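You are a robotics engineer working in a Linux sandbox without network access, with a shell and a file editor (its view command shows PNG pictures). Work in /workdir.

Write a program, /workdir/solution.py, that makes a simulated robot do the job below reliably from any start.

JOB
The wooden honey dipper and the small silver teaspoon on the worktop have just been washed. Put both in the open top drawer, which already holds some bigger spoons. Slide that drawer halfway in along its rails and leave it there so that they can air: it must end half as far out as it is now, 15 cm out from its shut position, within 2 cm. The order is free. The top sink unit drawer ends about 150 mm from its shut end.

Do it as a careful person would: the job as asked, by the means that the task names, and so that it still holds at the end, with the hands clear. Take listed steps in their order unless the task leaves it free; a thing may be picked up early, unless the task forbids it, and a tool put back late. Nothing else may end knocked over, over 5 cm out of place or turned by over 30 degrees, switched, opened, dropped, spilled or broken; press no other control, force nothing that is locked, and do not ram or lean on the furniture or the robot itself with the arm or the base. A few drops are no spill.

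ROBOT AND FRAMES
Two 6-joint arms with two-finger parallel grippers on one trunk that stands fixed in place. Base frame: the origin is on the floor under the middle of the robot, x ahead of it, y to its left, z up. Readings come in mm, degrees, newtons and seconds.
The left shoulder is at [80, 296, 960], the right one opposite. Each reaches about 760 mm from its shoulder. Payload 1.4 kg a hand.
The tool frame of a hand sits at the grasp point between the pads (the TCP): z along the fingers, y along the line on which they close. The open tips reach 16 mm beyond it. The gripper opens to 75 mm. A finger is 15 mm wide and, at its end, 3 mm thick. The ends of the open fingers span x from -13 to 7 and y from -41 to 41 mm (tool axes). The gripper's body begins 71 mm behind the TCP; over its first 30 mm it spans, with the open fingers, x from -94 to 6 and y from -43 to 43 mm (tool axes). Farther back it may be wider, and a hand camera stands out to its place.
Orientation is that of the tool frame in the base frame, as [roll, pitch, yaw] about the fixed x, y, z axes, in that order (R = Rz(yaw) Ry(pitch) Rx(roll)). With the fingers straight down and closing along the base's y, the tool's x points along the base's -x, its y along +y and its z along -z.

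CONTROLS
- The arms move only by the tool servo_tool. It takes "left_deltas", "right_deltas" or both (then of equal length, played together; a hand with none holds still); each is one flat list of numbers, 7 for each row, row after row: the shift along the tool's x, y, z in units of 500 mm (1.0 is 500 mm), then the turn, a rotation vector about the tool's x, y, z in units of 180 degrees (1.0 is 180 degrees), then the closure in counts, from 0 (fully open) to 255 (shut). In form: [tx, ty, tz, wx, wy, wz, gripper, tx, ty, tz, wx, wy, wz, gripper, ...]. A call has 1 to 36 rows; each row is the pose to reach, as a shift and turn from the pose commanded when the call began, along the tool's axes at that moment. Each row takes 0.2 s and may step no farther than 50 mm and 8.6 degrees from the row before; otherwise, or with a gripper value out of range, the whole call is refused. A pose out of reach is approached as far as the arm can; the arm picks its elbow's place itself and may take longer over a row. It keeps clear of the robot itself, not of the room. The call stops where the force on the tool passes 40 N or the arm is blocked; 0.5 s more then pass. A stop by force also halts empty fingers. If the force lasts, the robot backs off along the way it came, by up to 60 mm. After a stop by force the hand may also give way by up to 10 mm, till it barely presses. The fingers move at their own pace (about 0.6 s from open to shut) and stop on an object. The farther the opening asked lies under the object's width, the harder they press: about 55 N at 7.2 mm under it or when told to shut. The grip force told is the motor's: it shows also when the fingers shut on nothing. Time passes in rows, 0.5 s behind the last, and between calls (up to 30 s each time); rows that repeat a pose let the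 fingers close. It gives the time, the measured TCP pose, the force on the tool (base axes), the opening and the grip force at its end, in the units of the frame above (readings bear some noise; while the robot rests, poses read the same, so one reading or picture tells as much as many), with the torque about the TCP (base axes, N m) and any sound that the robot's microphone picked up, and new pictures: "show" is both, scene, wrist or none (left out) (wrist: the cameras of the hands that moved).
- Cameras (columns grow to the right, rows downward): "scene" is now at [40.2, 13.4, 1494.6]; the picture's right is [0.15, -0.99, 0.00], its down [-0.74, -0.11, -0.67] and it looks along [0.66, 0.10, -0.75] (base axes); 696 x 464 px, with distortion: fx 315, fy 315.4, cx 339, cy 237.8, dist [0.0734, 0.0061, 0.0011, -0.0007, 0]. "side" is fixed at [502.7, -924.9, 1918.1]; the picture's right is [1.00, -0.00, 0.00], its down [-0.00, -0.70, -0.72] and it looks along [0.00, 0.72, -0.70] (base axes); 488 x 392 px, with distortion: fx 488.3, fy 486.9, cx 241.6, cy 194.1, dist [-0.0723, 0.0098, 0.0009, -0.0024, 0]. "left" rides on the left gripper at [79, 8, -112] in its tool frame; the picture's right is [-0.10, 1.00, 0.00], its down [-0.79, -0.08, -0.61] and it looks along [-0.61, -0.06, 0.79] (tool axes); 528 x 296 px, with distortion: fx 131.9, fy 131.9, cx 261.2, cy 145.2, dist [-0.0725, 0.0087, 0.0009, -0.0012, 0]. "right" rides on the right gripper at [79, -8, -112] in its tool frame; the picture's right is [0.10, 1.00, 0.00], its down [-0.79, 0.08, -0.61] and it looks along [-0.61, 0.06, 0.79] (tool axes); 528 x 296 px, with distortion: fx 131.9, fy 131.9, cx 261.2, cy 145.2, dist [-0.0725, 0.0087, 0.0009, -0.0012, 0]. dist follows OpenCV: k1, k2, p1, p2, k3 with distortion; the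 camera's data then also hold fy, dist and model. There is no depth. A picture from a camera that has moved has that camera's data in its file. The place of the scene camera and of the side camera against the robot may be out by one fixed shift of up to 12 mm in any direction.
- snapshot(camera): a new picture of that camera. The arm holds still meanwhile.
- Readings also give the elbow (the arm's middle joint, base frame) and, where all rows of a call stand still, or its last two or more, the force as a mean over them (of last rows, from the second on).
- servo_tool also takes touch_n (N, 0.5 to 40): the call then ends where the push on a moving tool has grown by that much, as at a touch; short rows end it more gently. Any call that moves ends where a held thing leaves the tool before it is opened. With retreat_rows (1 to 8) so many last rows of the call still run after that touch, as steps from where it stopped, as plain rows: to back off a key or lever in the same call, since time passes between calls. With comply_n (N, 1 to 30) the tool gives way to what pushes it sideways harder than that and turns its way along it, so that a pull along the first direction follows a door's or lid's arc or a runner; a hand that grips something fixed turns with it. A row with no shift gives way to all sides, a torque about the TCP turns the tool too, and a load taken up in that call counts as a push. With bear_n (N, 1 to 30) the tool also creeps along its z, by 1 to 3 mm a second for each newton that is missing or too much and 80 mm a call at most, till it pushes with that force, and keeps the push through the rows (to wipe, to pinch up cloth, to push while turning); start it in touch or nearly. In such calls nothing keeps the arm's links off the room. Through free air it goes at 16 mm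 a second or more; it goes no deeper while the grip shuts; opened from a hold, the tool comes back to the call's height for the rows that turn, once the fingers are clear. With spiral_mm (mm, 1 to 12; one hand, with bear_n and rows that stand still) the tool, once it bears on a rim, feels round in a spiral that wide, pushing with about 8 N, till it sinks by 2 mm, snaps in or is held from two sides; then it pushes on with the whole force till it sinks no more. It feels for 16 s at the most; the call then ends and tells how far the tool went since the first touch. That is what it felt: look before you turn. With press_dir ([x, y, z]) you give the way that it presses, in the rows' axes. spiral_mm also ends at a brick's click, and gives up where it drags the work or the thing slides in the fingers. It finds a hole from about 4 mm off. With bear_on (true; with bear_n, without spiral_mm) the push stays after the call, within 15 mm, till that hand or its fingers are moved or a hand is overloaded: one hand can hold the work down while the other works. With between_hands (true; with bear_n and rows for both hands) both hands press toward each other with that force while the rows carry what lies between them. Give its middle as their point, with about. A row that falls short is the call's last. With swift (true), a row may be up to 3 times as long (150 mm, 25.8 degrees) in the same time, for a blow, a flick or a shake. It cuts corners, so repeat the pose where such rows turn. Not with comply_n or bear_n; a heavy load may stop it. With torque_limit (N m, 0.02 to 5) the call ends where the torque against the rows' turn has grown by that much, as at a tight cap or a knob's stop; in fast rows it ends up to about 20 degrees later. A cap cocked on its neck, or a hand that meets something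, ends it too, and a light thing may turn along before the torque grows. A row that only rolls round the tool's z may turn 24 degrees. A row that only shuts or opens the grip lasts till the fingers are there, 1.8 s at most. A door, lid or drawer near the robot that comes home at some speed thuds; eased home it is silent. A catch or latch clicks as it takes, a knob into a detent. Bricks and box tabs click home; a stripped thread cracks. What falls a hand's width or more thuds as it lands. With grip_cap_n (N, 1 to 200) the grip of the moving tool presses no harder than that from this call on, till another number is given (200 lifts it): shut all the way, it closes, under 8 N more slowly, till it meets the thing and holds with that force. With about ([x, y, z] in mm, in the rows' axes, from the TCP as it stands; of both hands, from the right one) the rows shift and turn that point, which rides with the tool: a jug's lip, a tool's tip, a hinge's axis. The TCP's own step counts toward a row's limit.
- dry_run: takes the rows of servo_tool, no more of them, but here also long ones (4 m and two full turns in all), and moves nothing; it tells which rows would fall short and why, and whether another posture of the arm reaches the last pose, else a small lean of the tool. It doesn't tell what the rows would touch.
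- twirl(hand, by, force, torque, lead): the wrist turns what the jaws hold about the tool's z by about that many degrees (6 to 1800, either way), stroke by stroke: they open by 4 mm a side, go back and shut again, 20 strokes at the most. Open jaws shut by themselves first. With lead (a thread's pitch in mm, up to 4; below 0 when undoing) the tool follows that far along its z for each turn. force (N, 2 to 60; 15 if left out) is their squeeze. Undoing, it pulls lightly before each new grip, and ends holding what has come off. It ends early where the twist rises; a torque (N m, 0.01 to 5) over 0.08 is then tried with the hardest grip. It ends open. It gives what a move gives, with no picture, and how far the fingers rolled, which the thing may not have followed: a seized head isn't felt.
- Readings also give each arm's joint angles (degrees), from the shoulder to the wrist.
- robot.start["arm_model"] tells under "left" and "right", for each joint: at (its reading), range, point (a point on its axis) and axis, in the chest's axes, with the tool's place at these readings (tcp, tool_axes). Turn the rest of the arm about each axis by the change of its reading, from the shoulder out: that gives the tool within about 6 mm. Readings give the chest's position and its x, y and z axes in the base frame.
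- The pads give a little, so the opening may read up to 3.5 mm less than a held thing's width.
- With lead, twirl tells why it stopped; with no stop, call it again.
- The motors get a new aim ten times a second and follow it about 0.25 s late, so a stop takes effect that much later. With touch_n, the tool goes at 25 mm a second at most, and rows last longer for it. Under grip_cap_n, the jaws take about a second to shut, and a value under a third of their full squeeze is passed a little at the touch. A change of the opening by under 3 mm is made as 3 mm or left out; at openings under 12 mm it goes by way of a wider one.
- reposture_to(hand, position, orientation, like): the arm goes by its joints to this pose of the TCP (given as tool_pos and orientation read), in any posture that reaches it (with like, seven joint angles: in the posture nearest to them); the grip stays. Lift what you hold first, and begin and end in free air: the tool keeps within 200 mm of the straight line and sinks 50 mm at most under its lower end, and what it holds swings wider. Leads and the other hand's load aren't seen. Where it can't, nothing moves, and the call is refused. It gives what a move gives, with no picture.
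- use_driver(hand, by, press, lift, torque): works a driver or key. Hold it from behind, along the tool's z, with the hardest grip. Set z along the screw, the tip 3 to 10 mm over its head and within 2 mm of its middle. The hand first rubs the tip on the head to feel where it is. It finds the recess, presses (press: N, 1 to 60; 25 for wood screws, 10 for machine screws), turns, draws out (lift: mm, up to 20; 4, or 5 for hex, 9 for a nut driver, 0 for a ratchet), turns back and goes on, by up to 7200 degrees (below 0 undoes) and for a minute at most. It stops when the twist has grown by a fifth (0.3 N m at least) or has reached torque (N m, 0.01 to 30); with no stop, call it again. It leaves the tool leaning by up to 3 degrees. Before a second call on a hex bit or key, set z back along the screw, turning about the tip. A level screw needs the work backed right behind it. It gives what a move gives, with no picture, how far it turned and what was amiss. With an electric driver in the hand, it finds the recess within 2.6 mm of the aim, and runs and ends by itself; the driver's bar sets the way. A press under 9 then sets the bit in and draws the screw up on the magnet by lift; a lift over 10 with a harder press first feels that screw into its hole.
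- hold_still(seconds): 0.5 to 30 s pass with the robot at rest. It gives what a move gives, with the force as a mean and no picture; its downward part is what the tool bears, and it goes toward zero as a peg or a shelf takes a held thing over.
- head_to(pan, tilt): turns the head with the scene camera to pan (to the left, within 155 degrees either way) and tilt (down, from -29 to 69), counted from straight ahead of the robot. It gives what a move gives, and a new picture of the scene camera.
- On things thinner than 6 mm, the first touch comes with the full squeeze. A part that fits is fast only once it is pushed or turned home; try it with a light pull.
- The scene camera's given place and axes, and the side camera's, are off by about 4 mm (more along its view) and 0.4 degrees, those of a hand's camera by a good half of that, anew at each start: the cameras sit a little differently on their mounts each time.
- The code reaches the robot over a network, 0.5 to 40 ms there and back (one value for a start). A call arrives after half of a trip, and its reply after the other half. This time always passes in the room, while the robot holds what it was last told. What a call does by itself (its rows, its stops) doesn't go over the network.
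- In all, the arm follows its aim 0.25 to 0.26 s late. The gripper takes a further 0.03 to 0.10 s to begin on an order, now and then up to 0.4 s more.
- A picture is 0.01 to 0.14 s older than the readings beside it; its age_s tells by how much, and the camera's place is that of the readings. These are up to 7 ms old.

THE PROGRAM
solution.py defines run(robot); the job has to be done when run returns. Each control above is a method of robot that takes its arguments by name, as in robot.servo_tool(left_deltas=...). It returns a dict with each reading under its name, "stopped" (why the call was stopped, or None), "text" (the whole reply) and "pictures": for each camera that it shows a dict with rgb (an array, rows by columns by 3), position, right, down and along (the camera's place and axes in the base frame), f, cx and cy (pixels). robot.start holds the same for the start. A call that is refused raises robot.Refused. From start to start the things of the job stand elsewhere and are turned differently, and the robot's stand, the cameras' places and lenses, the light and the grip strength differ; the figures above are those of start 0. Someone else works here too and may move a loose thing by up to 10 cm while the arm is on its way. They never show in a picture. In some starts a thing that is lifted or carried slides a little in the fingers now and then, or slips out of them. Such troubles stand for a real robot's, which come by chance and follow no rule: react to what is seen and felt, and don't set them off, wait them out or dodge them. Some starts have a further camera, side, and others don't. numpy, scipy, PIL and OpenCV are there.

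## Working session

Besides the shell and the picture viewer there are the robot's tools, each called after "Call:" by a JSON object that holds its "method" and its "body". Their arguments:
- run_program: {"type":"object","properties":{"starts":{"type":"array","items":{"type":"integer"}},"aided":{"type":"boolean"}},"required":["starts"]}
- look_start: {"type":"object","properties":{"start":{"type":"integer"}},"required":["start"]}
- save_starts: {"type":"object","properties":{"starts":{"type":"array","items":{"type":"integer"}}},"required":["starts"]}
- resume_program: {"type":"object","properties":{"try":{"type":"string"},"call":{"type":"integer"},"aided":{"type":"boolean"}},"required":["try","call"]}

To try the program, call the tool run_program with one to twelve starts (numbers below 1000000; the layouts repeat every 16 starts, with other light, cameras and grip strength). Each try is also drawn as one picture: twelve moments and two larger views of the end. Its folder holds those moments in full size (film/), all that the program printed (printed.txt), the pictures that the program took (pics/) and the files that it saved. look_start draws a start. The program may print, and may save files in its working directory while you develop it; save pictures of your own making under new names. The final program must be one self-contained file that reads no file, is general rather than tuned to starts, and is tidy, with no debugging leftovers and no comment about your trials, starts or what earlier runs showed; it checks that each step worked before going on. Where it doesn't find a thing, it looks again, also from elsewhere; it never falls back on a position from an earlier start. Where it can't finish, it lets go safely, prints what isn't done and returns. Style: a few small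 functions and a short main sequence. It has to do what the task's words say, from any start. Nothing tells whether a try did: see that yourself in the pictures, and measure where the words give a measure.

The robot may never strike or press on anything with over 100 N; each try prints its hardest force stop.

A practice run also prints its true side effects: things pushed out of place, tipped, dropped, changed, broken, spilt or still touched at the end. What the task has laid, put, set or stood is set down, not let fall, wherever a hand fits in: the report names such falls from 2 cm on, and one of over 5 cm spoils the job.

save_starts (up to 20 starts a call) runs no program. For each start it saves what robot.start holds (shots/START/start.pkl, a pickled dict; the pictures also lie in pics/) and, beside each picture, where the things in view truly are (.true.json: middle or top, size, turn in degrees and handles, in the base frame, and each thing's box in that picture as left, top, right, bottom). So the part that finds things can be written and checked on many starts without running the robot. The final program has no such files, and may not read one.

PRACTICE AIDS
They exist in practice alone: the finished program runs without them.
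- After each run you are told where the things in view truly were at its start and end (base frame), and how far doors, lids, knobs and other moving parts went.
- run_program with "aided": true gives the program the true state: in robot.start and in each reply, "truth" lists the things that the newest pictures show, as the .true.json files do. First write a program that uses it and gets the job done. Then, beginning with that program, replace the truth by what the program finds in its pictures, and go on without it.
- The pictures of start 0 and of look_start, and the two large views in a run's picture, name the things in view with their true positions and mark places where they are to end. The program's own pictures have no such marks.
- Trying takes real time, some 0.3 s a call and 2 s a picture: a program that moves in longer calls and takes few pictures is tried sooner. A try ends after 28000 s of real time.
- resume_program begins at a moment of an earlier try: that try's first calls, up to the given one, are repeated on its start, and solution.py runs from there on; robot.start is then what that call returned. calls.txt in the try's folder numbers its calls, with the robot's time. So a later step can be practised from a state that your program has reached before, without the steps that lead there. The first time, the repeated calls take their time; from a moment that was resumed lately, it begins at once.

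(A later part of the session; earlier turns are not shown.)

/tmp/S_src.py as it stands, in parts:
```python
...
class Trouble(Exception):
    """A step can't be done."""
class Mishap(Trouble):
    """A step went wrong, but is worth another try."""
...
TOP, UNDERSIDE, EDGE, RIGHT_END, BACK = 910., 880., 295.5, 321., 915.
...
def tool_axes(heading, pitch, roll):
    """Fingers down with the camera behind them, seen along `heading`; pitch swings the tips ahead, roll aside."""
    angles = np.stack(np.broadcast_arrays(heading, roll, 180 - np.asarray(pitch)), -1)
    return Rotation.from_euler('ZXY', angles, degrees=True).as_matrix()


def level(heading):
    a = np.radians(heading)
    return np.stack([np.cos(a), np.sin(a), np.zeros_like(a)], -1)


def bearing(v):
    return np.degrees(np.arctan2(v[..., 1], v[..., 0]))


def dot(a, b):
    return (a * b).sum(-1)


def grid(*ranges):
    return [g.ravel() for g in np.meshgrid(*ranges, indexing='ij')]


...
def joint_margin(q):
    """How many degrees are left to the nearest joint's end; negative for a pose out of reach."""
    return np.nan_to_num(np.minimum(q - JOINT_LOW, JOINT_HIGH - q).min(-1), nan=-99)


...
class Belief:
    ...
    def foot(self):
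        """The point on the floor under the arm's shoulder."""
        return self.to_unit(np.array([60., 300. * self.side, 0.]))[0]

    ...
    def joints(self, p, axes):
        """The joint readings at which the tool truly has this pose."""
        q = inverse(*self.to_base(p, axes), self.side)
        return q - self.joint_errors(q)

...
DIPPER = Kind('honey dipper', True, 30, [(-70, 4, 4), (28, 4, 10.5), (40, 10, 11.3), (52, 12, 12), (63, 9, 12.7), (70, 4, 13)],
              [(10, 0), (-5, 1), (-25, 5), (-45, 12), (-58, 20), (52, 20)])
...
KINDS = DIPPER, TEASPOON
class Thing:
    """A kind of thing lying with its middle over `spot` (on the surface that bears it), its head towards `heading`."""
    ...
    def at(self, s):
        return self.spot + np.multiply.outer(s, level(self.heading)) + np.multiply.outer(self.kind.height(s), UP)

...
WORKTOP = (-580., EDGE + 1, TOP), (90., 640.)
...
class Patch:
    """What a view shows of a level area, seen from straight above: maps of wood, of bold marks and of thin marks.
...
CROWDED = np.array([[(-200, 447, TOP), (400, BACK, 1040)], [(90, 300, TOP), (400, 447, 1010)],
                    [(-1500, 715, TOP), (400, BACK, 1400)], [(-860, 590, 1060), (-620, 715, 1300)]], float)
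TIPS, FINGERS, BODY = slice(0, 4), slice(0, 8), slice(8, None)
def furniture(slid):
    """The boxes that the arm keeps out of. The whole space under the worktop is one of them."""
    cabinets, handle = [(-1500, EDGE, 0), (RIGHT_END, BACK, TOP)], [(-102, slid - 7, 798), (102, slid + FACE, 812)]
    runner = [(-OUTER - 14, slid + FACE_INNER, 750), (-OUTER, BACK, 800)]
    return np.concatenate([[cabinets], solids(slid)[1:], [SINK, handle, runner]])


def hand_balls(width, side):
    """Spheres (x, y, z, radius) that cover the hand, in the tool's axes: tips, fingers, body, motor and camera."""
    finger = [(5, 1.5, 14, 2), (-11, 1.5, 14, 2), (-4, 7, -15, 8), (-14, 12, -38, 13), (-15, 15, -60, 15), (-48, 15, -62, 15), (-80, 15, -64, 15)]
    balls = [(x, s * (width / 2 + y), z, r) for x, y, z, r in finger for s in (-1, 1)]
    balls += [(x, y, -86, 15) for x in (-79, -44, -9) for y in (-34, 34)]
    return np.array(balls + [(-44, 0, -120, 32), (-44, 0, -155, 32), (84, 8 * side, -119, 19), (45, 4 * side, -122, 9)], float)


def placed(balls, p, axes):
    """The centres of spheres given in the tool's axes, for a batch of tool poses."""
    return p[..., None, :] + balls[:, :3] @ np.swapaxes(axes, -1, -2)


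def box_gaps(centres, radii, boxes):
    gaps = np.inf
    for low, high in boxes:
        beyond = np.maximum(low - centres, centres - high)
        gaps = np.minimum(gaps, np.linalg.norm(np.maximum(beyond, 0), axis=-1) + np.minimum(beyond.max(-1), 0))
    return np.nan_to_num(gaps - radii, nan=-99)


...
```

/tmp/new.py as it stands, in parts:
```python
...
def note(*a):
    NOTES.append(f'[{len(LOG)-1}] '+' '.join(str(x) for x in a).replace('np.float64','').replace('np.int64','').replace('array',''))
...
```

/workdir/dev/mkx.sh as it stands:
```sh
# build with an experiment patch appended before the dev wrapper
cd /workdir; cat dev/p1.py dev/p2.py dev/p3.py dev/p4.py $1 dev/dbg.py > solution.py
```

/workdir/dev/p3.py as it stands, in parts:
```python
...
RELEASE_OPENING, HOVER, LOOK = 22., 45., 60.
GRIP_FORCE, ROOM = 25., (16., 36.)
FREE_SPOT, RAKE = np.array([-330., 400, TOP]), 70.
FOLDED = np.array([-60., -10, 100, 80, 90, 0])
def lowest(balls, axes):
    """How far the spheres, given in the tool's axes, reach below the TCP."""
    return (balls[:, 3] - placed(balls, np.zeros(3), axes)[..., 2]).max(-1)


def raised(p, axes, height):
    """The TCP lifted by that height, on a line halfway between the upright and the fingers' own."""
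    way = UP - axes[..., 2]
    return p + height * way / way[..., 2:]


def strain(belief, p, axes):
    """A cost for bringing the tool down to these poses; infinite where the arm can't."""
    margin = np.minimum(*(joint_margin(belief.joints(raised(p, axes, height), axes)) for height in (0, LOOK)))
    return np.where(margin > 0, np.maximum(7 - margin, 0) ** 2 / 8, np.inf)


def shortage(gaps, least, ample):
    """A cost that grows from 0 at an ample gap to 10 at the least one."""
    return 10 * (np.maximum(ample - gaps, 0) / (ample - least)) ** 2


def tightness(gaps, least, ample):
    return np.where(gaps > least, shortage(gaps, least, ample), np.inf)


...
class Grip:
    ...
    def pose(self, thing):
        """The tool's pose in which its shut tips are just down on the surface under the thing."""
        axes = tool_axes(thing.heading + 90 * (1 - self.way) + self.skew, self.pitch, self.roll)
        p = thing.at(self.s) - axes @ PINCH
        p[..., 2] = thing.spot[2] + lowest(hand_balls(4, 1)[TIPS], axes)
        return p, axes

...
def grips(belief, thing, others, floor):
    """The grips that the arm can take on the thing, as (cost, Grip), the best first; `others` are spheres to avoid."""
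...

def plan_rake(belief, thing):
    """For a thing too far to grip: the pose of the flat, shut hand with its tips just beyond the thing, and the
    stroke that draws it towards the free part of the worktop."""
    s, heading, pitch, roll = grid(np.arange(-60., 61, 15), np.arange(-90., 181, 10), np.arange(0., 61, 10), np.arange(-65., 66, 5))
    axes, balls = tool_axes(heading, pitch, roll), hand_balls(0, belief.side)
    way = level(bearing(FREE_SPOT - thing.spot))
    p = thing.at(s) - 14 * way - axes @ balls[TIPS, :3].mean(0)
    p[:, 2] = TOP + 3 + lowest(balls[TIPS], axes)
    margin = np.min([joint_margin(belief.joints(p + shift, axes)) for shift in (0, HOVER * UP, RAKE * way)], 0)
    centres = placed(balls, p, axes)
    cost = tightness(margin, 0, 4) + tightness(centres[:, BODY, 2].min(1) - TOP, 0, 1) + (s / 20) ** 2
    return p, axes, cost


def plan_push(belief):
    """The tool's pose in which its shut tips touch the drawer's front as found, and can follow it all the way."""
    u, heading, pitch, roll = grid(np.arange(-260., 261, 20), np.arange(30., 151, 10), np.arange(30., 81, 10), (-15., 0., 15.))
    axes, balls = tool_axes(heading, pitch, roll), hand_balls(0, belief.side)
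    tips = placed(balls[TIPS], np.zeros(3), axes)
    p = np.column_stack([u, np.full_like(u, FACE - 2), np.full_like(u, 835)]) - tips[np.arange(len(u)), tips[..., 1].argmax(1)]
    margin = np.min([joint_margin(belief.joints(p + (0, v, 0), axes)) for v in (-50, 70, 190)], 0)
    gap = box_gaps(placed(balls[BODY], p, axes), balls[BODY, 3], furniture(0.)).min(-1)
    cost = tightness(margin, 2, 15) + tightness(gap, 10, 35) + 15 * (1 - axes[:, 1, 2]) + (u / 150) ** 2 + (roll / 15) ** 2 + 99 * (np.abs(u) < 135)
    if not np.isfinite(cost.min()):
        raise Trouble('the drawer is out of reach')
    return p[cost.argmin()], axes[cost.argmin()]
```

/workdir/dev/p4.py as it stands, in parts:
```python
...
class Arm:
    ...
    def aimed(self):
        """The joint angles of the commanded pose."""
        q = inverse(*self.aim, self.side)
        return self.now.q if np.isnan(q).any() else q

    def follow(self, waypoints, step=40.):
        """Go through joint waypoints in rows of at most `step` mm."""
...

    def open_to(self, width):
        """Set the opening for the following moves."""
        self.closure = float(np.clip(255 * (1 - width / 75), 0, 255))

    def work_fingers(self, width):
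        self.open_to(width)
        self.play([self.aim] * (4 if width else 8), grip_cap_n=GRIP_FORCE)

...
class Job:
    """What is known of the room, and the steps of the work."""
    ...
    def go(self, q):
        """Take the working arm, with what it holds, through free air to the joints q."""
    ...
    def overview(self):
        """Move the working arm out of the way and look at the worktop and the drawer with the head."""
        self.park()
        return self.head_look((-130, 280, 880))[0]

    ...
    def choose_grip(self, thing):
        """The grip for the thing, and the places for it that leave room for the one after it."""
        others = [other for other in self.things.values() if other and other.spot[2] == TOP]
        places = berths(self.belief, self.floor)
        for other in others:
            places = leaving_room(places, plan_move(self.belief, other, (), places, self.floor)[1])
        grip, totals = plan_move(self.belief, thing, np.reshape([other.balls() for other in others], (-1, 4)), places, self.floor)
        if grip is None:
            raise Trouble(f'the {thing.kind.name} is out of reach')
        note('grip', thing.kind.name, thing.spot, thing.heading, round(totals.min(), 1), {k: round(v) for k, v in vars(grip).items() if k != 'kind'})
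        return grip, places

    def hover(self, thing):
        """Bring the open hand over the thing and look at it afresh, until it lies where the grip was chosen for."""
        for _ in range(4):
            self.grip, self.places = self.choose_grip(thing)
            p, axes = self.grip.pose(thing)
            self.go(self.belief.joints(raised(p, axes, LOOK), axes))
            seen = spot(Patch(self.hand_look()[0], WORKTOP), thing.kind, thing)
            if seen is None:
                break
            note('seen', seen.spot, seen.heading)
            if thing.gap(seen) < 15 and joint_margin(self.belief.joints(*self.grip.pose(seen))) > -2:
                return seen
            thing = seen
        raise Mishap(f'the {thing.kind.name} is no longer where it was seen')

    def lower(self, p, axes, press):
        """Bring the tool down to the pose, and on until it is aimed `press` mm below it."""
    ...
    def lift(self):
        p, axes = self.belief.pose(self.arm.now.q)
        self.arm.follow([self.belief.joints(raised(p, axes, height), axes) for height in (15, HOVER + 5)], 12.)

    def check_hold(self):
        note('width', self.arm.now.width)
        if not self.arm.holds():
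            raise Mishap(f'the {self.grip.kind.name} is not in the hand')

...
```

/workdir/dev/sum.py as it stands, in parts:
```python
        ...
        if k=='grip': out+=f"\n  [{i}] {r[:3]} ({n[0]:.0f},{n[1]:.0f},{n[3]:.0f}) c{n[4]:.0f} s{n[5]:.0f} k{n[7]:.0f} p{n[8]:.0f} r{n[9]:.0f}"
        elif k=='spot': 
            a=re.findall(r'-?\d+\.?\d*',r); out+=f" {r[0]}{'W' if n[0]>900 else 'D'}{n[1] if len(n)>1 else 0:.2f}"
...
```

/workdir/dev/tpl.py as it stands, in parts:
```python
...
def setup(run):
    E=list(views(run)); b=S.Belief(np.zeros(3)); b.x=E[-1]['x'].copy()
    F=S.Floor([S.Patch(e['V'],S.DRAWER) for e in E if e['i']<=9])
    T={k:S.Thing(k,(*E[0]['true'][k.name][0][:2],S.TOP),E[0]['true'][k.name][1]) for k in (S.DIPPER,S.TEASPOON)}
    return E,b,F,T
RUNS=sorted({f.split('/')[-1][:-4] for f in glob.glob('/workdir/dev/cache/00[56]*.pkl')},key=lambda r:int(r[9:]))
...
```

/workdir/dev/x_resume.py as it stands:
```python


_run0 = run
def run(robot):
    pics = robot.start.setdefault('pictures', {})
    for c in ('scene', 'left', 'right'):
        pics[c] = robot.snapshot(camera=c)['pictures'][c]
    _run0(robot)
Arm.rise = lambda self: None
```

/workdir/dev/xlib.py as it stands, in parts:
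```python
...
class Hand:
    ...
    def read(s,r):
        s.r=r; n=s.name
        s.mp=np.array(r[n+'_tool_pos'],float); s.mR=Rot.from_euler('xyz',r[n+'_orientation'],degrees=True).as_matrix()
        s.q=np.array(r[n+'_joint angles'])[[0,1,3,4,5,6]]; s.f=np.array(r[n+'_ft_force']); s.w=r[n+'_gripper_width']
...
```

```bash
cd /workdir && python3 - <<'EOF'
s=open('dev/p3.py').read()
a=s.index("def plan_rake("); b=s.index("def plan_push(")
s=s[:a]+'''def plan_rake(belief, thing):
    """The pose of the flat, shut hand with its tips just beyond the thing, and the stroke that draws the thing
    towards the free part of the worktop."""
    s, *angles = grid(np.arange(-60., 61, 15), np.arange(-180., 180, 10), np.arange(-20., 51, 10), np.arange(-60., 61, 5))
    axes, balls, way = tool_axes(*angles), hand_balls(0, belief.side), level(bearing(FREE_SPOT - thing.spot))
    p = thing.at(s) - 14 * way - axes @ balls[TIPS, :3].mean(0)
    p[:, 2] = TOP + 2 + lowest(balls[TIPS], axes)
    margin = np.minimum(*(joint_margin(belief.joints(p + length * way, axes)) for length in (0, RAKE)))
    body = placed(balls[BODY], p, axes), balls[BODY, 3]
    cost = tightness(margin, 0, 5) + tightness(box_gaps(*body, furniture(0.)).min(-1), 2, 25) + (s / 15) ** 2
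    cost += shortage(box_gaps(*body, CROWDED).min(-1), -15, 10) + strain(belief, p, axes) + 10 * axes[:, 2, 2]
    if not np.isfinite(cost.min()):
        raise Trouble(f'the {thing.kind.name} is out of reach')
    return p[cost.argmin()], axes[cost.argmin()], RAKE * way


'''+s[b:]
open('dev/p3.py','w').write(s)
s=open('dev/p4.py').read()
s=s.replace('''        if grip is None:
            raise Trouble(f'the {thing.kind.name} is out of reach')
        note('grip', thing.kind.name, thing.spot, thing.heading, round(totals.min(), 1), {k: round(v) for k, v in vars(grip).items() if k != 'kind'})
''','''        if grip: note('grip', thing.kind.name, thing.spot, thing.heading, round(totals.min(), 1), {k: round(v) for k, v in vars(grip).items() if k != 'kind'})
''')
s=s.replace('''"""The grip for the thing, and the places''','''"""The grip for the thing (or None), and the places''')
s=s.replace('''            self.grip, self.places = self.choose_grip(thing)
            p, axes''','''            self.grip, self.places = self.choose_grip(thing)
            if self.grip is None:
                self.draw_nearer(thing)
                raise Mishap(f'the {thing.kind.name} lies too far for a grip')
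            p, axes''')
s=s.replace('''    def check_hold(self):''','''    def draw_nearer(self, thing):
        p, axes, stroke = plan_rake(self.belief, thing)
        note('rake', thing.kind.name, thing.spot, thing.heading, p, axes[:, 2], self.belief.joints(p, axes))
        self.go(self.belief.joints(raised(p, axes, LOOK), axes))
        self.arm.work_fingers(0)
        self.lower(p, axes, 8.)
        self.arm.shift(self.belief, stroke, 10.)
        note('  raked', self.belief.pose(self.arm.now.q)[0] - p)
        self.lift()

    def check_hold(self):''')
s=s.replace('''    def open_to(self, width):''','''    def shift(self, belief, stroke, step):
        """Move the commanded pose along a straight line in the unit's frame."""
        p, axes = belief.pose(self.aimed())
        self.follow([belief.joints(p + share * stroke, axes) for share in (.2, .4, .6, .8, 1)], step)

    def open_to(self, width):''')
open('dev/p4.py','w').write(s)
s=open('dev/sum.py').read()
s=s.replace("        elif k=='spot': ","        elif k=='rake': out+=f\"\\n  [{i}] RAKE {r[:3]} ({n[0]:.0f},{n[1]:.0f},{n[3]:.0f})\"\n        elif k=='raked': out+=f' raked({n[0]:.0f},{n[1]:.0f},{n[2]:.0f})'\n        elif k=='spot': ")
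open('dev/sum.py','w').write(s)
EOF
cat > /tmp/rk2.py <<'EOF'
from tpl import *
E,b,F,T=setup([r for r in RUNS if r.endswith('start7')][0])
for k in (S.DIPPER,):
  for spot in ((-150,400),(-105,402),(-90,340),(-130,470),(-80,420)):
    for h in (27,70,120,160,207,300):
        t=S.Thing(k,(*spot,S.TOP),h); t0=time.time()
        g=S.grips(b,t,(),F)
        try:
            p,ax,st=S.plan_rake(b,t); tip=p+ax@S.hand_balls(0,1)[S.TIPS,:3].mean(0)
            r=f"s {S.dot(tip+st/5-t.spot,S.level(h)):.0f} slope {np.degrees(np.arcsin(-ax[2,2])):.0f} q {b.joints(p,ax).round()}"
        except S.Trouble as e: r='NONE'
        print(spot,round(np.linalg.norm(np.array(spot)-b.foot()[:2])),h,'grip',(round(g[0][0]),g[0][1].s,g[0][1].skew) if g else None,r,f'{time.time()-t0:.1f}s')
EOF
sh dev/mkx.sh dev/x_resume.py; cd dev && PYTHONPATH=.:$PYTHONPATH python3 /tmp/rk2.py
```

```text
(-150, 400) 685 27 grip (16, np.float64(-25.0), np.float64(0.0)) s 0 slope 44 q [ 15.  62.  39.  34.  96. 104.] 1.7s
(-150, 400) 685 70 grip (18, np.float64(-25.0), np.float64(-9.0)) s 0 slope 44 q [ 15.  62.  39.  34.  96. 104.] 1.3s
(-150, 400) 685 120 grip None s 0 slope 44 q [ 15.  62.  39.  34.  96. 104.] 1.5s
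(-150, 400) 685 160 grip (27, np.float64(10.0), np.float64(18.0)) s 0 slope 44 q [ 15.  62.  39.  34.  96. 104.] 1.4s
(-150, 400) 685 207 grip (22, np.float64(10.0), np.float64(-9.0)) s 0 slope 44 q [ 15.  62.  39.  34.  96. 104.] 1.4s
(-150, 400) 685 300 grip None s 0 slope 44 q [ 15.  62.  39.  34.  96. 104.] 1.3s
(-105, 402) 726 27 grip (34, np.float64(-58.0), np.float64(18.0)) s -15 slope 35 q [ 18.  65.  41.  21. 103.  98.] 1.4s
(-105, 402) 726 70 grip None s -15 slope 29 q [ 19.  65.  40.  16. 102.  68.] 1.3s
(-105, 402) 726 120 grip None s -0 slope 29 q [ 19.  67.  40.  14. 105.  92.] 1.4s
(-105, 402) 726 160 grip None s 15 slope 29 q [ 18.  66.  39.  17.  79. -69.] 1.5s
(-105, 402) 726 207 grip (47, np.float64(52.0), np.float64(18.0)) s 15 slope 35 q [ 18.  65.  41.  21. 103.  98.] 1.6s
(-105, 402) 726 300 grip None s 0 slope 29 q [ 19.  67.  40.  14. 105.  92.] 1.6s
(-90, 340) 714 27 grip (22, np.float64(-45.0), np.float64(9.0)) s -15 slope 39 q [  26.   62.   43.   25.   87. -102.] 1.6s
(-90, 340) 714 70 grip (47, np.float64(-58.0), np.float64(-18.0)) s 0 slope 34 q [  26.   64.   44.   18.   86. -101.] 1.4s
(-90, 340) 714 120 grip None s 0 slope 34 q [  26.   64.   44.   18.   86. -101.] 1.5s
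(-90, 340) 714 160 grip (54, np.float64(52.0), np.float64(9.0)) s 15 slope 39 q [  25.   64.   40.   27.   87. -103.] 1.3s
(-90, 340) 714 207 grip (25, np.float64(52.0), np.float64(0.0)) s 15 slope 39 q [  26.   62.   43.   25.   87. -102.] 1.6s
(-90, 340) 714 300 grip None s 0 slope 34 q [  26.   64.   44.   18.   86. -101.] 1.3s
(-130, 470) 738 27 grip (55, np.float64(-58.0), np.float64(-9.0)) s -30 slope 35 q [ 16.  66.  39.  21.  93. -89.] 1.4s
(-130, 470) 738 70 grip None s -30 slope 30 q [ 17.  65.  41.  14.  89. -72.] 1.3s
(-130, 470) 738 120 grip None s -15 slope 23 q [ 17.  70.  38.   6.  90. -71.] 1.5s
(-130, 470) 738 160 grip None s 30 slope 30 q [ 14.  67.  40.  17. 117. 106.] 1.4s
(-130, 470) 738 207 grip None s 30 slope 35 q [ 16.  66.  39.  21.  93. -89.] 1.4s
(-130, 470) 738 300 grip None s 15 slope 23 q [ 17.  70.  38.   6.  90. -71.] 1.3s
(-80, 420) 757 27 grip None s -30 slope 26 q [ 19.  67.  41.  10.  81. -71.] 1.4s
(-80, 420) 757 70 grip None s -30 slope 22 q [ 19.  68.  42.   3. 101.  65.] 1.3s
(-80, 420) 757 120 grip None NONE 1.4s
(-80, 420) 757 160 grip None s 30 slope 22 q [ 16.  68.  41.   4.  79. -67.] 1.3s
(-80, 420) 757 207 grip None s 30 slope 26 q [ 19.  67.  41.  10.  81. -71.] 1.3s
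(-80, 420) 757 300 grip None NONE 1.3s
```

Call:
{"method": "resume_program", "body": {"try": "014_start55", "call": 15, "aided": true}}

```text
start 55: the program ran to its end; ended at 235 s after 82 calls; force stops 0; side effects: none; picture: runs/016_start55/film.png
truly, at the start (base frame, mm): honey dipper middle [701.0, 132.0, 922.0], turned -142.0 degrees; top sink unit drawer inside top [756.0, -62.0, 768.0], turned -45.0 degrees; teaspoon middle [559.0, 237.0, 917.0], turned -32.0 degrees; top sink unit drawer middle [709.0, -109.0, 787.0], slid to 300.0 (shut 0.0, open 475.0); spoon middle [537.0, 0.0, 776.0], turned 48.0 degrees; spoon middle [587.0, -35.0, 776.0], turned 43.0 degrees
truly, at the end (base frame, mm): honey dipper middle [746.0, 10.0, 775.0], turned -178.0 degrees; top sink unit drawer inside top [861.0, 43.0, 768.0], turned -45.0 degrees; teaspoon middle [765.0, 40.0, 775.0], turned -3.0 degrees; top sink unit drawer middle [814.0, -4.0, 787.0], slid to 151.2 (shut 0.0, open 475.0); tap spout middle [566.0, 778.0, 1182.0], turned to 0.0 degrees (shut 0.0, open 60.0); tap lever middle [663.0, 791.0, 982.0], turned to 0.0 degrees (shut 0.0, open 40.0)
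truly, parts that move: top sink unit drawer slides from 0 (shut) to 475 (open) mm: 300 at the start, 151.2 to 300 on the way, 151.2 at the end; tap spout turns from 0 (shut) to 60 (open) degrees: 0 at the start, 0 to 0 on the way, 0 at the end; tap lever turns from 0 (shut) to 40 (open) degrees: 0 at the start, 0 to 0 on the way, 0 at the end; second sink unit drawer slides from 0 (shut) to 475 (open) mm: 0 at the start, 0 to 0 on the way, 0 at the end; spray bottle trigger turns from 0 (shut) to 20 (open) degrees: -0 at the start, -0 to -0 on the way, -0 at the end
The drawer stands 151 mm out.
```

```bash
cd /workdir && python3 dev/sum.py '016_*'; sed -n 7,30p runs/016_start55/notes.txt | cut -c1-220
```

```text
016_start55: hW0.89 tW1.02
  [12] RAKE hon (-105,402,307) z7/-8 raked(-70,-3,-5) !![19] the honey dipper lies too far for a grip hW0.93
  [23] RAKE hon (-127,397,299) z4/-10 raked(-64,-2,-0) !![31] the honey dipper lies too far for a grip hW0.94
  [35] hon (-169,388,282) c42 s10 k-54 p50 r-5 fit0.48 hW0.83 >(-173,384,281) z2/-13 w6.3 w6.3 lay c18 (-60,210,225) w6.3 z9/-4 w6.3 hD1.17
  [51] tea (-353,378,14) c21 s-20 k0 p35 r0 tW0.85 >(-358,379,11) z-2/-13 w7.0 w7.0 lay c16 (-72,230,45) w7.0 z8/-4 w7.0 tD0.42 hW0.02 tW0.38
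  push 103 145 149 149
[12] learn 93 0.57 [-0.4] [-0.6 -0.2  0.3 -1.1 -2.4 -0.5]
[12] rake honey dipper [-105.   401.7  910. ] 306.75 [-98.3 391.7 922.3] [ 0.7  0.6 -0.5] [ 18.6  67.3  40.2  13.8 103.5  97. ]
[15]   lower 30 [-15.  -12.7  26.4] 11.7
[16]   lower 15 [-8.8 -4.6 14.7] -0.2
[17]   lower 7 [-4.1 -3.7  6.9] -8.2
[18]   raked [-70.1  -2.6  -5. ]
[19] TROUBLE the honey dipper lies too far for a grip
[23] learn 136 0.79 [-0.5] [-0.7 -0.2  0.2 -1.1 -2.4 -0.5]
[23]   spot honey dipper 910.0 [(0.93, ([-127.2,  397.1]), (299.25)), (0.68, ([-126. ,  394.3]), (126.75))]
[23] rake honey dipper [-127.2  397.1  910. ] 299.25 [-125.3  398.3  923.6] [ 0.8  0.1 -0.6] [ 17.6  63.1  43.4  20.4  75.7 -94.4]
[26]   lower 30 [-16.9  -5.2  26.3] 13.6
[27]   lower 15 [-8.1 -0.  15.5] 1.8
[28]   lower 7 [-5.7  0.2  5.7] -6.9
[29]   lower 2 [-2.  -0.6  4.3] -10.1
[30]   raked [-64.   -1.5  -0.5]
[31] TROUBLE the honey dipper lies too far for a grip
[35] learn 136 0.79 [-0.5] [-0.7 -0.2  0.2 -1.  -2.4 -0.5]
[35]   spot honey dipper 910.0 [(0.94, ([-169. ,  387.7]), (282.0)), (0.66, ([-168.3,  383. ]), (107.5))]
[35] grip honey dipper [-169.   387.7  910. ] 282.0 42.2 {'s': 10, 'way': -1, 'skew': -54, 'pitch': 50, 'roll': -5, 'opening': 89, 'sink': 4}
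[37] learn 51 0.48 [-0.1] [-0.6 -0.4  0.5 -1.1 -2.5 -0.3]
[37]   spot honey dipper 910.0 [(0.83, ([-173.2,  383.9]), (280.75)), (0.61, ([-168.3,  374.7]), (115.5))]
[37] seen [-173.2  383.9  910. ] 280.75
[38]   lower 30 [-10.7 -11.6  36.3] 19.1
[39]   lower 15 [-7.8 -6.5  9.6] -2.7
```

View /workdir/runs/016_start55/film.png

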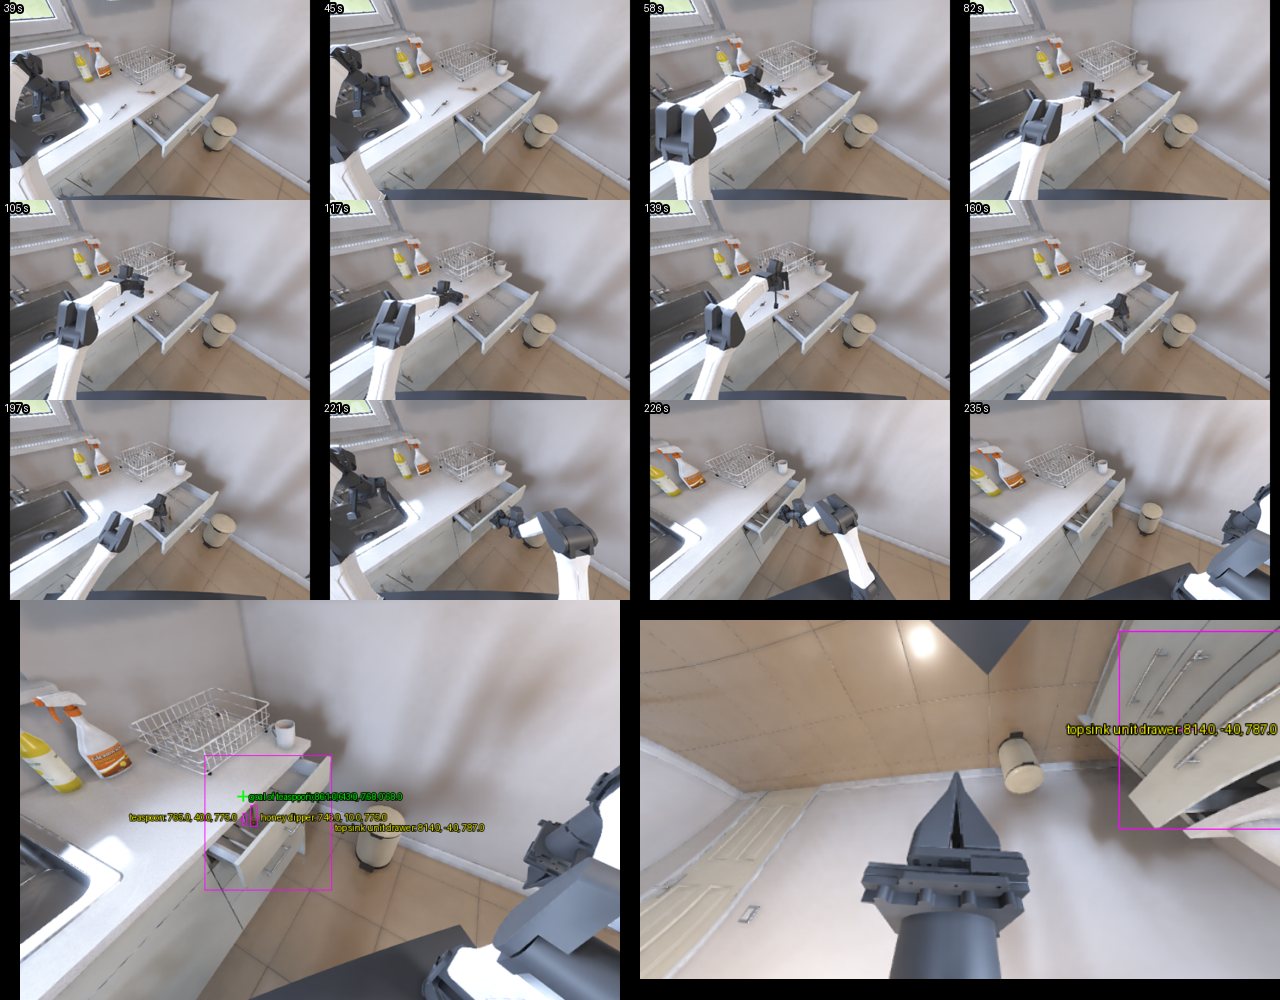

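```bash
cd /workdir && sed -i 's/self.lower(p, axes, 8.)/self.lower(p, axes, 12.)/' dev/p4.py && sed -i 's/TOP\]), 70\.$/TOP]), 80./' dev/p3.py && grep -n "RAKE" dev/p3.py && cat > dev/x_shove.py <<'EOF'


_survey = Job.survey
def survey(self):
    _survey(self)
    rng = np.random.default_rng(int(self.robot.start['pictures']['scene']['rgb'].sum()) % 100000)
    thing = self.things[DIPPER]
    foot = self.belief.foot()
    for _ in range(200):
        way = level(rng.uniform(-15, 25))
        s = rng.uniform(-15, 45)
        start = thing.at(s) - 30 * way
        R = rng.uniform(690, 735)
        L = next(l for l in range(0, 300, 2) if np.linalg.norm((start + l * way - foot)[:2]) > R)
        angles = grid(np.arange(-180., 180, 10), np.arange(-20., 51, 10), np.arange(-60., 61, 5))
        axes, balls = tool_axes(*angles), hand_balls(0, 1)
        p = start - axes @ balls[TIPS, :3].mean(0)
        p[:, 2] = TOP + 2 + lowest(balls[TIPS], axes)
        margin = np.minimum(*(joint_margin(self.belief.joints(p + l * way, axes)) for l in (0, L)))
        body = placed(balls[BODY], p + L * way, axes), balls[BODY, 3]
        cost = tightness(margin, 0, 5) + tightness(box_gaps(*body, furniture(0.)).min(-1), 10, 25) + shortage(box_gaps(*body, CROWDED).min(-1), -15, 10) + strain(self.belief, p, axes)
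        if cost.min() < 30 and 340 < (start + L * way)[1] < 410: break
    else:
        return
    p, axes = p[cost.argmin()], axes[cost.argmin()]
    note('shove', L, R)
    self.go(self.belief.joints(raised(p, axes, LOOK), axes))
    self.arm.work_fingers(0)
    self.lower(p, axes, 10.)
    self.arm.shift(self.belief, L * way, 6.)
    self.lift()
    view = self.overview()
    self.things = {kind: spot(Patch(view, WORKTOP), kind) for kind in KINDS}
Job.survey = survey
EOF
sh dev/mkx.sh dev/x_shove.py
```

```text
8:FREE_SPOT, RAKE = np.array([-330., 400, TOP]), 80.
149:    margin = np.minimum(*(joint_margin(belief.joints(p + length * way, axes)) for length in (0, RAKE)))
155:    return p[cost.argmin()], axes[cost.argmin()], RAKE * way
```

Call:
{"method": "run_program", "body": {"starts": [0,1,2,5,6,7,9], "aided": true}}

```text
start 0: the program ran to its end; ended at 168 s after 80 calls; force stops 0; side effects: none; picture: runs/017_start0/film.png
truly, at the start (base frame, mm): honey dipper middle [616.0, 77.0, 922.0], turned 139.0 degrees; top sink unit drawer inside top [756.0, -62.0, 768.0], turned -45.0 degrees; teaspoon middle [511.0, 252.0, 917.0], turned 95.0 degrees; top sink unit drawer middle [709.0, -109.0, 787.0], slid to 300.0 (shut 0.0, open 475.0); spoon middle [537.0, 0.0, 776.0], turned 48.0 degrees; spoon middle [587.0, -35.0, 776.0], turned 43.0 degrees
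truly, at the end (base frame, mm): honey dipper middle [729.0, 3.0, 773.0], turned 171.0 degrees; teaspoon middle [640.0, 62.0, 775.0], turned -136.0 degrees; top sink unit drawer middle [814.0, -4.0, 787.0], slid to 152.3 (shut 0.0, open 475.0); tap spout middle [566.0, 778.0, 1182.0], turned to 0.0 degrees (shut 0.0, open 60.0); washing-up liquid middle [839.0, 542.0, 1019.0], turned -45.0 degrees; cap of the washing-up liquid middle [839.0, 542.0, 1126.0], turned -45.0 degrees; tap lever middle [663.0, 791.0, 982.0], turned to 0.0 degrees (shut 0.0, open 40.0); spray bottle trigger middle [870.0, 455.0, 1135.0], turned to -0.0 degrees (shut 0.0, open 20.0); spray bottle middle [896.0, 430.0, 1045.0], turned -45.0 degrees
truly, parts that move: top sink unit drawer slides from 0 (shut) to 475 (open) mm: 300 at the start, 152.3 to 300 on the way, 152.3 at the end; second sink unit drawer slides from 0 (shut) to 475 (open) mm: 0 at the start, 0 to 0 on the way, 0 at the end; tap spout turns from 0 (shut) to 60 (open) degrees: 0 at the start, 0 to 0 on the way, 0 at the end; tap lever turns from 0 (shut) to 40 (open) degrees: 0 at the start, 0 to 0 on the way, 0 at the end; spray bottle trigger turns from 0 (shut) to 20 (open) degrees: -0 at the start, -0 to -0 on the way, -0 at the end
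The drawer stands 152 mm out.

start 1: the program ran to its end; ended at 168 s after 79 calls; force stops 0; side effects: none; picture: runs/017_start1/film.png
truly, at the start (base frame, mm): honey dipper middle [641.0, 187.0, 922.0], turned 115.0 degrees; top sink unit drawer inside top [756.0, -62.0, 768.0], turned -45.0 degrees; teaspoon middle [598.0, 334.0, 917.0], turned 139.0 degrees; top sink unit drawer middle [709.0, -109.0, 787.0], slid to 300.0 (shut 0.0, open 475.0); spoon middle [537.0, 0.0, 776.0], turned 48.0 degrees; spoon middle [587.0, -35.0, 776.0], turned 43.0 degrees
truly, at the end (base frame, mm): honey dipper middle [746.0, 17.0, 779.0], turned -180.0 degrees; top sink unit drawer inside top [862.0, 44.0, 768.0], turned -45.0 degrees; teaspoon middle [694.0, -43.0, 775.0], turned 170.0 degrees; top sink unit drawer middle [815.0, -3.0, 787.0], slid to 149.8 (shut 0.0, open 475.0); tap spout middle [566.0, 778.0, 1182.0], turned to 0.0 degrees (shut 0.0, open 60.0); tap lever middle [663.0, 791.0, 982.0], turned to 0.0 degrees (shut 0.0, open 40.0); washing-up liquid middle [837.0, 602.0, 1019.0], turned -45.0 degrees; cap of the washing-up liquid middle [837.0, 602.0, 1126.0], turned -45.0 degrees; spray bottle trigger middle [868.0, 515.0, 1135.0], turned to -0.0 degrees (shut 0.0, open 20.0); spray bottle middle [894.0, 489.0, 1045.0], turned -45.0 degrees
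truly, parts that move: top sink unit drawer slides from 0 (shut) to 475 (open) mm: 300 at the start, 149.8 to 300 on the way, 149.8 at the end; spray bottle trigger turns from 0 (shut) to 20 (open) degrees: -0 at the start, -0 to -0 on the way, -0 at the end; second sink unit drawer slides from 0 (shut) to 475 (open) mm: 0 at the start, 0 to 0 on the way, 0 at the end; tap spout turns from 0 (shut) to 60 (open) degrees: 0 at the start, 0 to 0 on the way, 0 at the end; tap lever turns from 0 (shut) to 40 (open) degrees: 0 at the start, 0 to 0 on the way, 0 at the end
The drawer stands 150 mm out.

start 2: the program ran to its end; ended at 190 s after 90 calls; force stops 0; side effects: none; picture: runs/017_start2/film.png
truly, at the start (base frame, mm): honey dipper middle [662.0, 105.0, 922.0], turned 123.0 degrees; top sink unit drawer inside top [756.0, -62.0, 768.0], turned -45.0 degrees; teaspoon middle [626.0, 262.0, 917.0], turned -23.0 degrees; top sink unit drawer middle [709.0, -109.0, 787.0], slid to 300.0 (shut 0.0, open 475.0); spoon middle [537.0, 0.0, 776.0], turned 48.0 degrees; spoon middle [587.0, -35.0, 776.0], turned 43.0 degrees
truly, at the end (base frame, mm): honey dipper middle [717.0, -34.0, 779.0], turned 158.0 degrees; top sink unit drawer inside top [862.0, 44.0, 768.0], turned -45.0 degrees; teaspoon middle [754.0, 15.0, 775.0], turned 2.0 degrees; top sink unit drawer middle [815.0, -3.0, 787.0], slid to 150.6 (shut 0.0, open 475.0); tap spout middle [566.0, 778.0, 1182.0], turned to 0.0 degrees (shut 0.0, open 60.0); tap lever middle [663.0, 791.0, 982.0], turned to 0.0 degrees (shut 0.0, open 40.0); washing-up liquid middle [837.0, 603.0, 1019.0], turned -45.0 degrees; cap of the washing-up liquid middle [837.0, 603.0, 1126.0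], turned -45.0 degrees; spray bottle trigger middle [868.0, 516.0, 1135.0], turned to -0.0 degrees (shut 0.0, open 20.0); spray bottle middle [893.0, 490.0, 1045.0], turned -45.0 degrees
truly, parts that move: top sink unit drawer slides from 0 (shut) to 475 (open) mm: 300 at the start, 150.6 to 300 on the way, 150.6 at the end; second sink unit drawer slides from 0 (shut) to 475 (open) mm: 0 at the start, 0 to 0 on the way, 0 at the end; tap spout turns from 0 (shut) to 60 (open) degrees: 0 at the start, 0 to 0 on the way, 0 at the end; tap lever turns from 0 (shut) to 40 (open) degrees: 0 at the start, 0 to 0 on the way, 0 at the end; spray bottle trigger turns from 0 (shut) to 20 (open) degrees: -0 at the start, -0 to -0 on the way, -0 at the end
The drawer stands 150 mm out.

start 5: the program ran to its end; ended at 193 s after 88 calls; force stops 0; side effects: none; picture: runs/017_start5/film.png
truly, at the start (base frame, mm): honey dipper middle [576.0, 185.0, 922.0], turned -155.0 degrees; top sink unit drawer inside top [756.0, -62.0, 768.0], turned -45.0 degrees; teaspoon middle [677.0, 319.0, 917.0], turned -174.0 degrees; top sink unit drawer middle [709.0, -109.0, 787.0], slid to 300.0 (shut 0.0, open 475.0); spoon middle [537.0, 0.0, 776.0], turned 48.0 degrees; spoon middle [587.0, -35.0, 776.0], turned 43.0 degrees
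truly, at the end (base frame, mm): honey dipper middle [696.0, -46.0, 776.0], turned -102.0 degrees; teaspoon middle [753.0, 0.0, 775.0], turned 105.0 degrees; top sink unit drawer middle [815.0, -3.0, 787.0], slid to 150.6 (shut 0.0, open 475.0); tap spout middle [566.0, 778.0, 1182.0], turned to 0.0 degrees (shut 0.0, open 60.0); tap lever middle [663.0, 791.0, 982.0], turned to 0.0 degrees (shut 0.0, open 40.0)
truly, parts that move: top sink unit drawer slides from 0 (shut) to 475 (open) mm: 300 at the start, 150.6 to 300 on the way, 150.6 at the end; second sink unit drawer slides from 0 (shut) to 475 (open) mm: 0 at the start, 0 to 0 on the way, 0 at the end; tap spout turns from 0 (shut) to 60 (open) degrees: 0 at the start, 0 to 0 on the way, 0 at the end; tap lever turns from 0 (shut) to 40 (open) degrees: 0 at the start, 0 to 0 on the way, 0 at the end; spray bottle trigger turns from 0 (shut) to 20 (open) degrees: -0 at the start, -0 to -0 on the way, -0 at the end
The drawer stands 151 mm out.

start 6: the program ran to its end; ended at 146 s after 67 calls; force stops 0; side effects: none; picture: runs/017_start6/film.png
truly, at the start (base frame, mm): honey dipper middle [618.0, 130.0, 922.0], turned 20.0 degrees; top sink unit drawer inside top [756.0, -62.0, 768.0], turned -45.0 degrees; teaspoon middle [576.0, 325.0, 917.0], turned -94.0 degrees; top sink unit drawer middle [709.0, -109.0, 787.0], slid to 300.0 (shut 0.0, open 475.0); spoon middle [537.0, 0.0, 776.0], turned 48.0 degrees; spoon middle [587.0, -35.0, 776.0], turned 43.0 degrees
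truly, at the end (base frame, mm): honey dipper middle [613.0, 140.0, 776.0], turned 32.0 degrees; teaspoon middle [727.0, -9.0, 775.0], turned 93.0 degrees; top sink unit drawer middle [815.0, -3.0, 787.0], slid to 150.3 (shut 0.0, open 475.0); tap spout middle [566.0, 778.0, 1182.0], turned to 0.0 degrees (shut 0.0, open 60.0); tap lever middle [663.0, 791.0, 982.0], turned to 0.0 degrees (shut 0.0, open 40.0); washing-up liquid middle [842.0, 598.0, 1019.0], turned -45.0 degrees; cap of the washing-up liquid middle [842.0, 598.0, 1126.0], turned -45.0 degrees; spray bottle trigger middle [873.0, 510.0, 1135.0], turned to -0.0 degrees (shut 0.0, open 20.0); spray bottle middle [899.0, 484.0, 1045.0], turned -45.0 degrees
truly, parts that move: top sink unit drawer slides from 0 (shut) to 475 (open) mm: 300 at the start, 150.3 to 300 on the way, 150.3 at the end; second sink unit drawer slides from 0 (shut) to 475 (open) mm: 0 at the start, 0 to 0 on the way, 0 at the end; tap spout turns from 0 (shut) to 60 (open) degrees: 0 at the start, 0 to 0 on the way, 0 at the end; tap lever turns from 0 (shut) to 40 (open) degrees: 0 at the start, 0 to 0 on the way, 0 at the end; spray bottle trigger turns from 0 (shut) to 20 (open) degrees: -0 at the start, -0 to -0 on the way, -0 at the end
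Not done: the honey dipper is not to be seen
The drawer stands 151 mm out.

start 7: the program ran to its end; ended at 240 s after 107 calls; force stops 0; side effects: none; picture: runs/017_start7/film.png
truly, at the start (base frame, mm): honey dipper middle [701.0, 132.0, 922.0], turned -142.0 degrees; top sink unit drawer inside top [756.0, -62.0, 768.0], turned -45.0 degrees; teaspoon middle [559.0, 237.0, 917.0], turned -32.0 degrees; top sink unit drawer middle [709.0, -109.0, 787.0], slid to 300.0 (shut 0.0, open 475.0); spoon middle [537.0, 0.0, 776.0], turned 48.0 degrees; spoon middle [587.0, -35.0, 776.0], turned 43.0 degrees
truly, at the end (base frame, mm): honey dipper middle [745.0, 10.0, 776.0], turned 173.0 degrees; top sink unit drawer inside top [862.0, 43.0, 768.0], turned -45.0 degrees; teaspoon middle [725.0, -33.0, 775.0], turned -13.0 degrees; top sink unit drawer middle [815.0, -4.0, 787.0], slid to 151.0 (shut 0.0, open 475.0); tap spout middle [566.0, 778.0, 1182.0], turned to 0.0 degrees (shut 0.0, open 60.0); tap lever middle [663.0, 791.0, 982.0], turned to 0.0 degrees (shut 0.0, open 40.0); washing-up liquid middle [895.0, 544.0, 1019.0], turned -45.0 degrees
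truly, parts that move: top sink unit drawer slides from 0 (shut) to 475 (open) mm: 300 at the start, 151 to 300 on the way, 151 at the end; spray bottle trigger turns from 0 (shut) to 20 (open) degrees: -0 at the start, -0 to -0 on the way, -0 at the end; second sink unit drawer slides from 0 (shut) to 475 (open) mm: 0 at the start, 0 to 0 on the way, 0 at the end; tap spout turns from 0 (shut) to 60 (open) degrees: 0 at the start, 0 to 0 on the way, 0 at the end; tap lever turns from 0 (shut) to 40 (open) degrees: 0 at the start, 0 to 0 on the way, 0 at the end
The drawer stands 152 mm out.

start 9: the program ran to its end; ended at 198 s after 88 calls; force stops 0; side effects: none; picture: runs/017_start9/film.png
truly, at the start (base frame, mm): honey dipper middle [703.0, 204.0, 922.0], turned -139.0 degrees; top sink unit drawer inside top [756.0, -62.0, 768.0], turned -45.0 degrees; teaspoon middle [501.0, 243.0, 917.0], turned 139.0 degrees; top sink unit drawer middle [709.0, -109.0, 787.0], slid to 300.0 (shut 0.0, open 475.0); spoon middle [537.0, 0.0, 776.0], turned 48.0 degrees; spoon middle [587.0, -35.0, 776.0], turned 43.0 degrees
truly, at the end (base frame, mm): honey dipper middle [744.0, 13.0, 779.0], turned 173.0 degrees; teaspoon middle [651.0, 64.0, 775.0], turned 44.0 degrees; top sink unit drawer middle [814.0, -4.0, 787.0], slid to 151.6 (shut 0.0, open 475.0); tap spout middle [566.0, 778.0, 1182.0], turned to 0.0 degrees (shut 0.0, open 60.0); tap lever middle [663.0, 791.0, 982.0], turned to 0.0 degrees (shut 0.0, open 40.0)
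truly, parts that move: top sink unit drawer slides from 0 (shut) to 475 (open) mm: 300 at the start, 151.6 to 300 on the way, 151.6 at the end; spray bottle trigger turns from 0 (shut) to 20 (open) degrees: -0 at the start, -0 to -0 on the way, -0 at the end; second sink unit drawer slides from 0 (shut) to 475 (open) mm: 0 at the start, 0 to 0 on the way, 0 at the end; tap spout turns from 0 (shut) to 60 (open) degrees: 0 at the start, 0 to 0 on the way, 0 at the end; tap lever turns from 0 (shut) to 40 (open) degrees: 0 at the start, 0 to 0 on the way, 0 at the end
The drawer stands 151 mm out.
```

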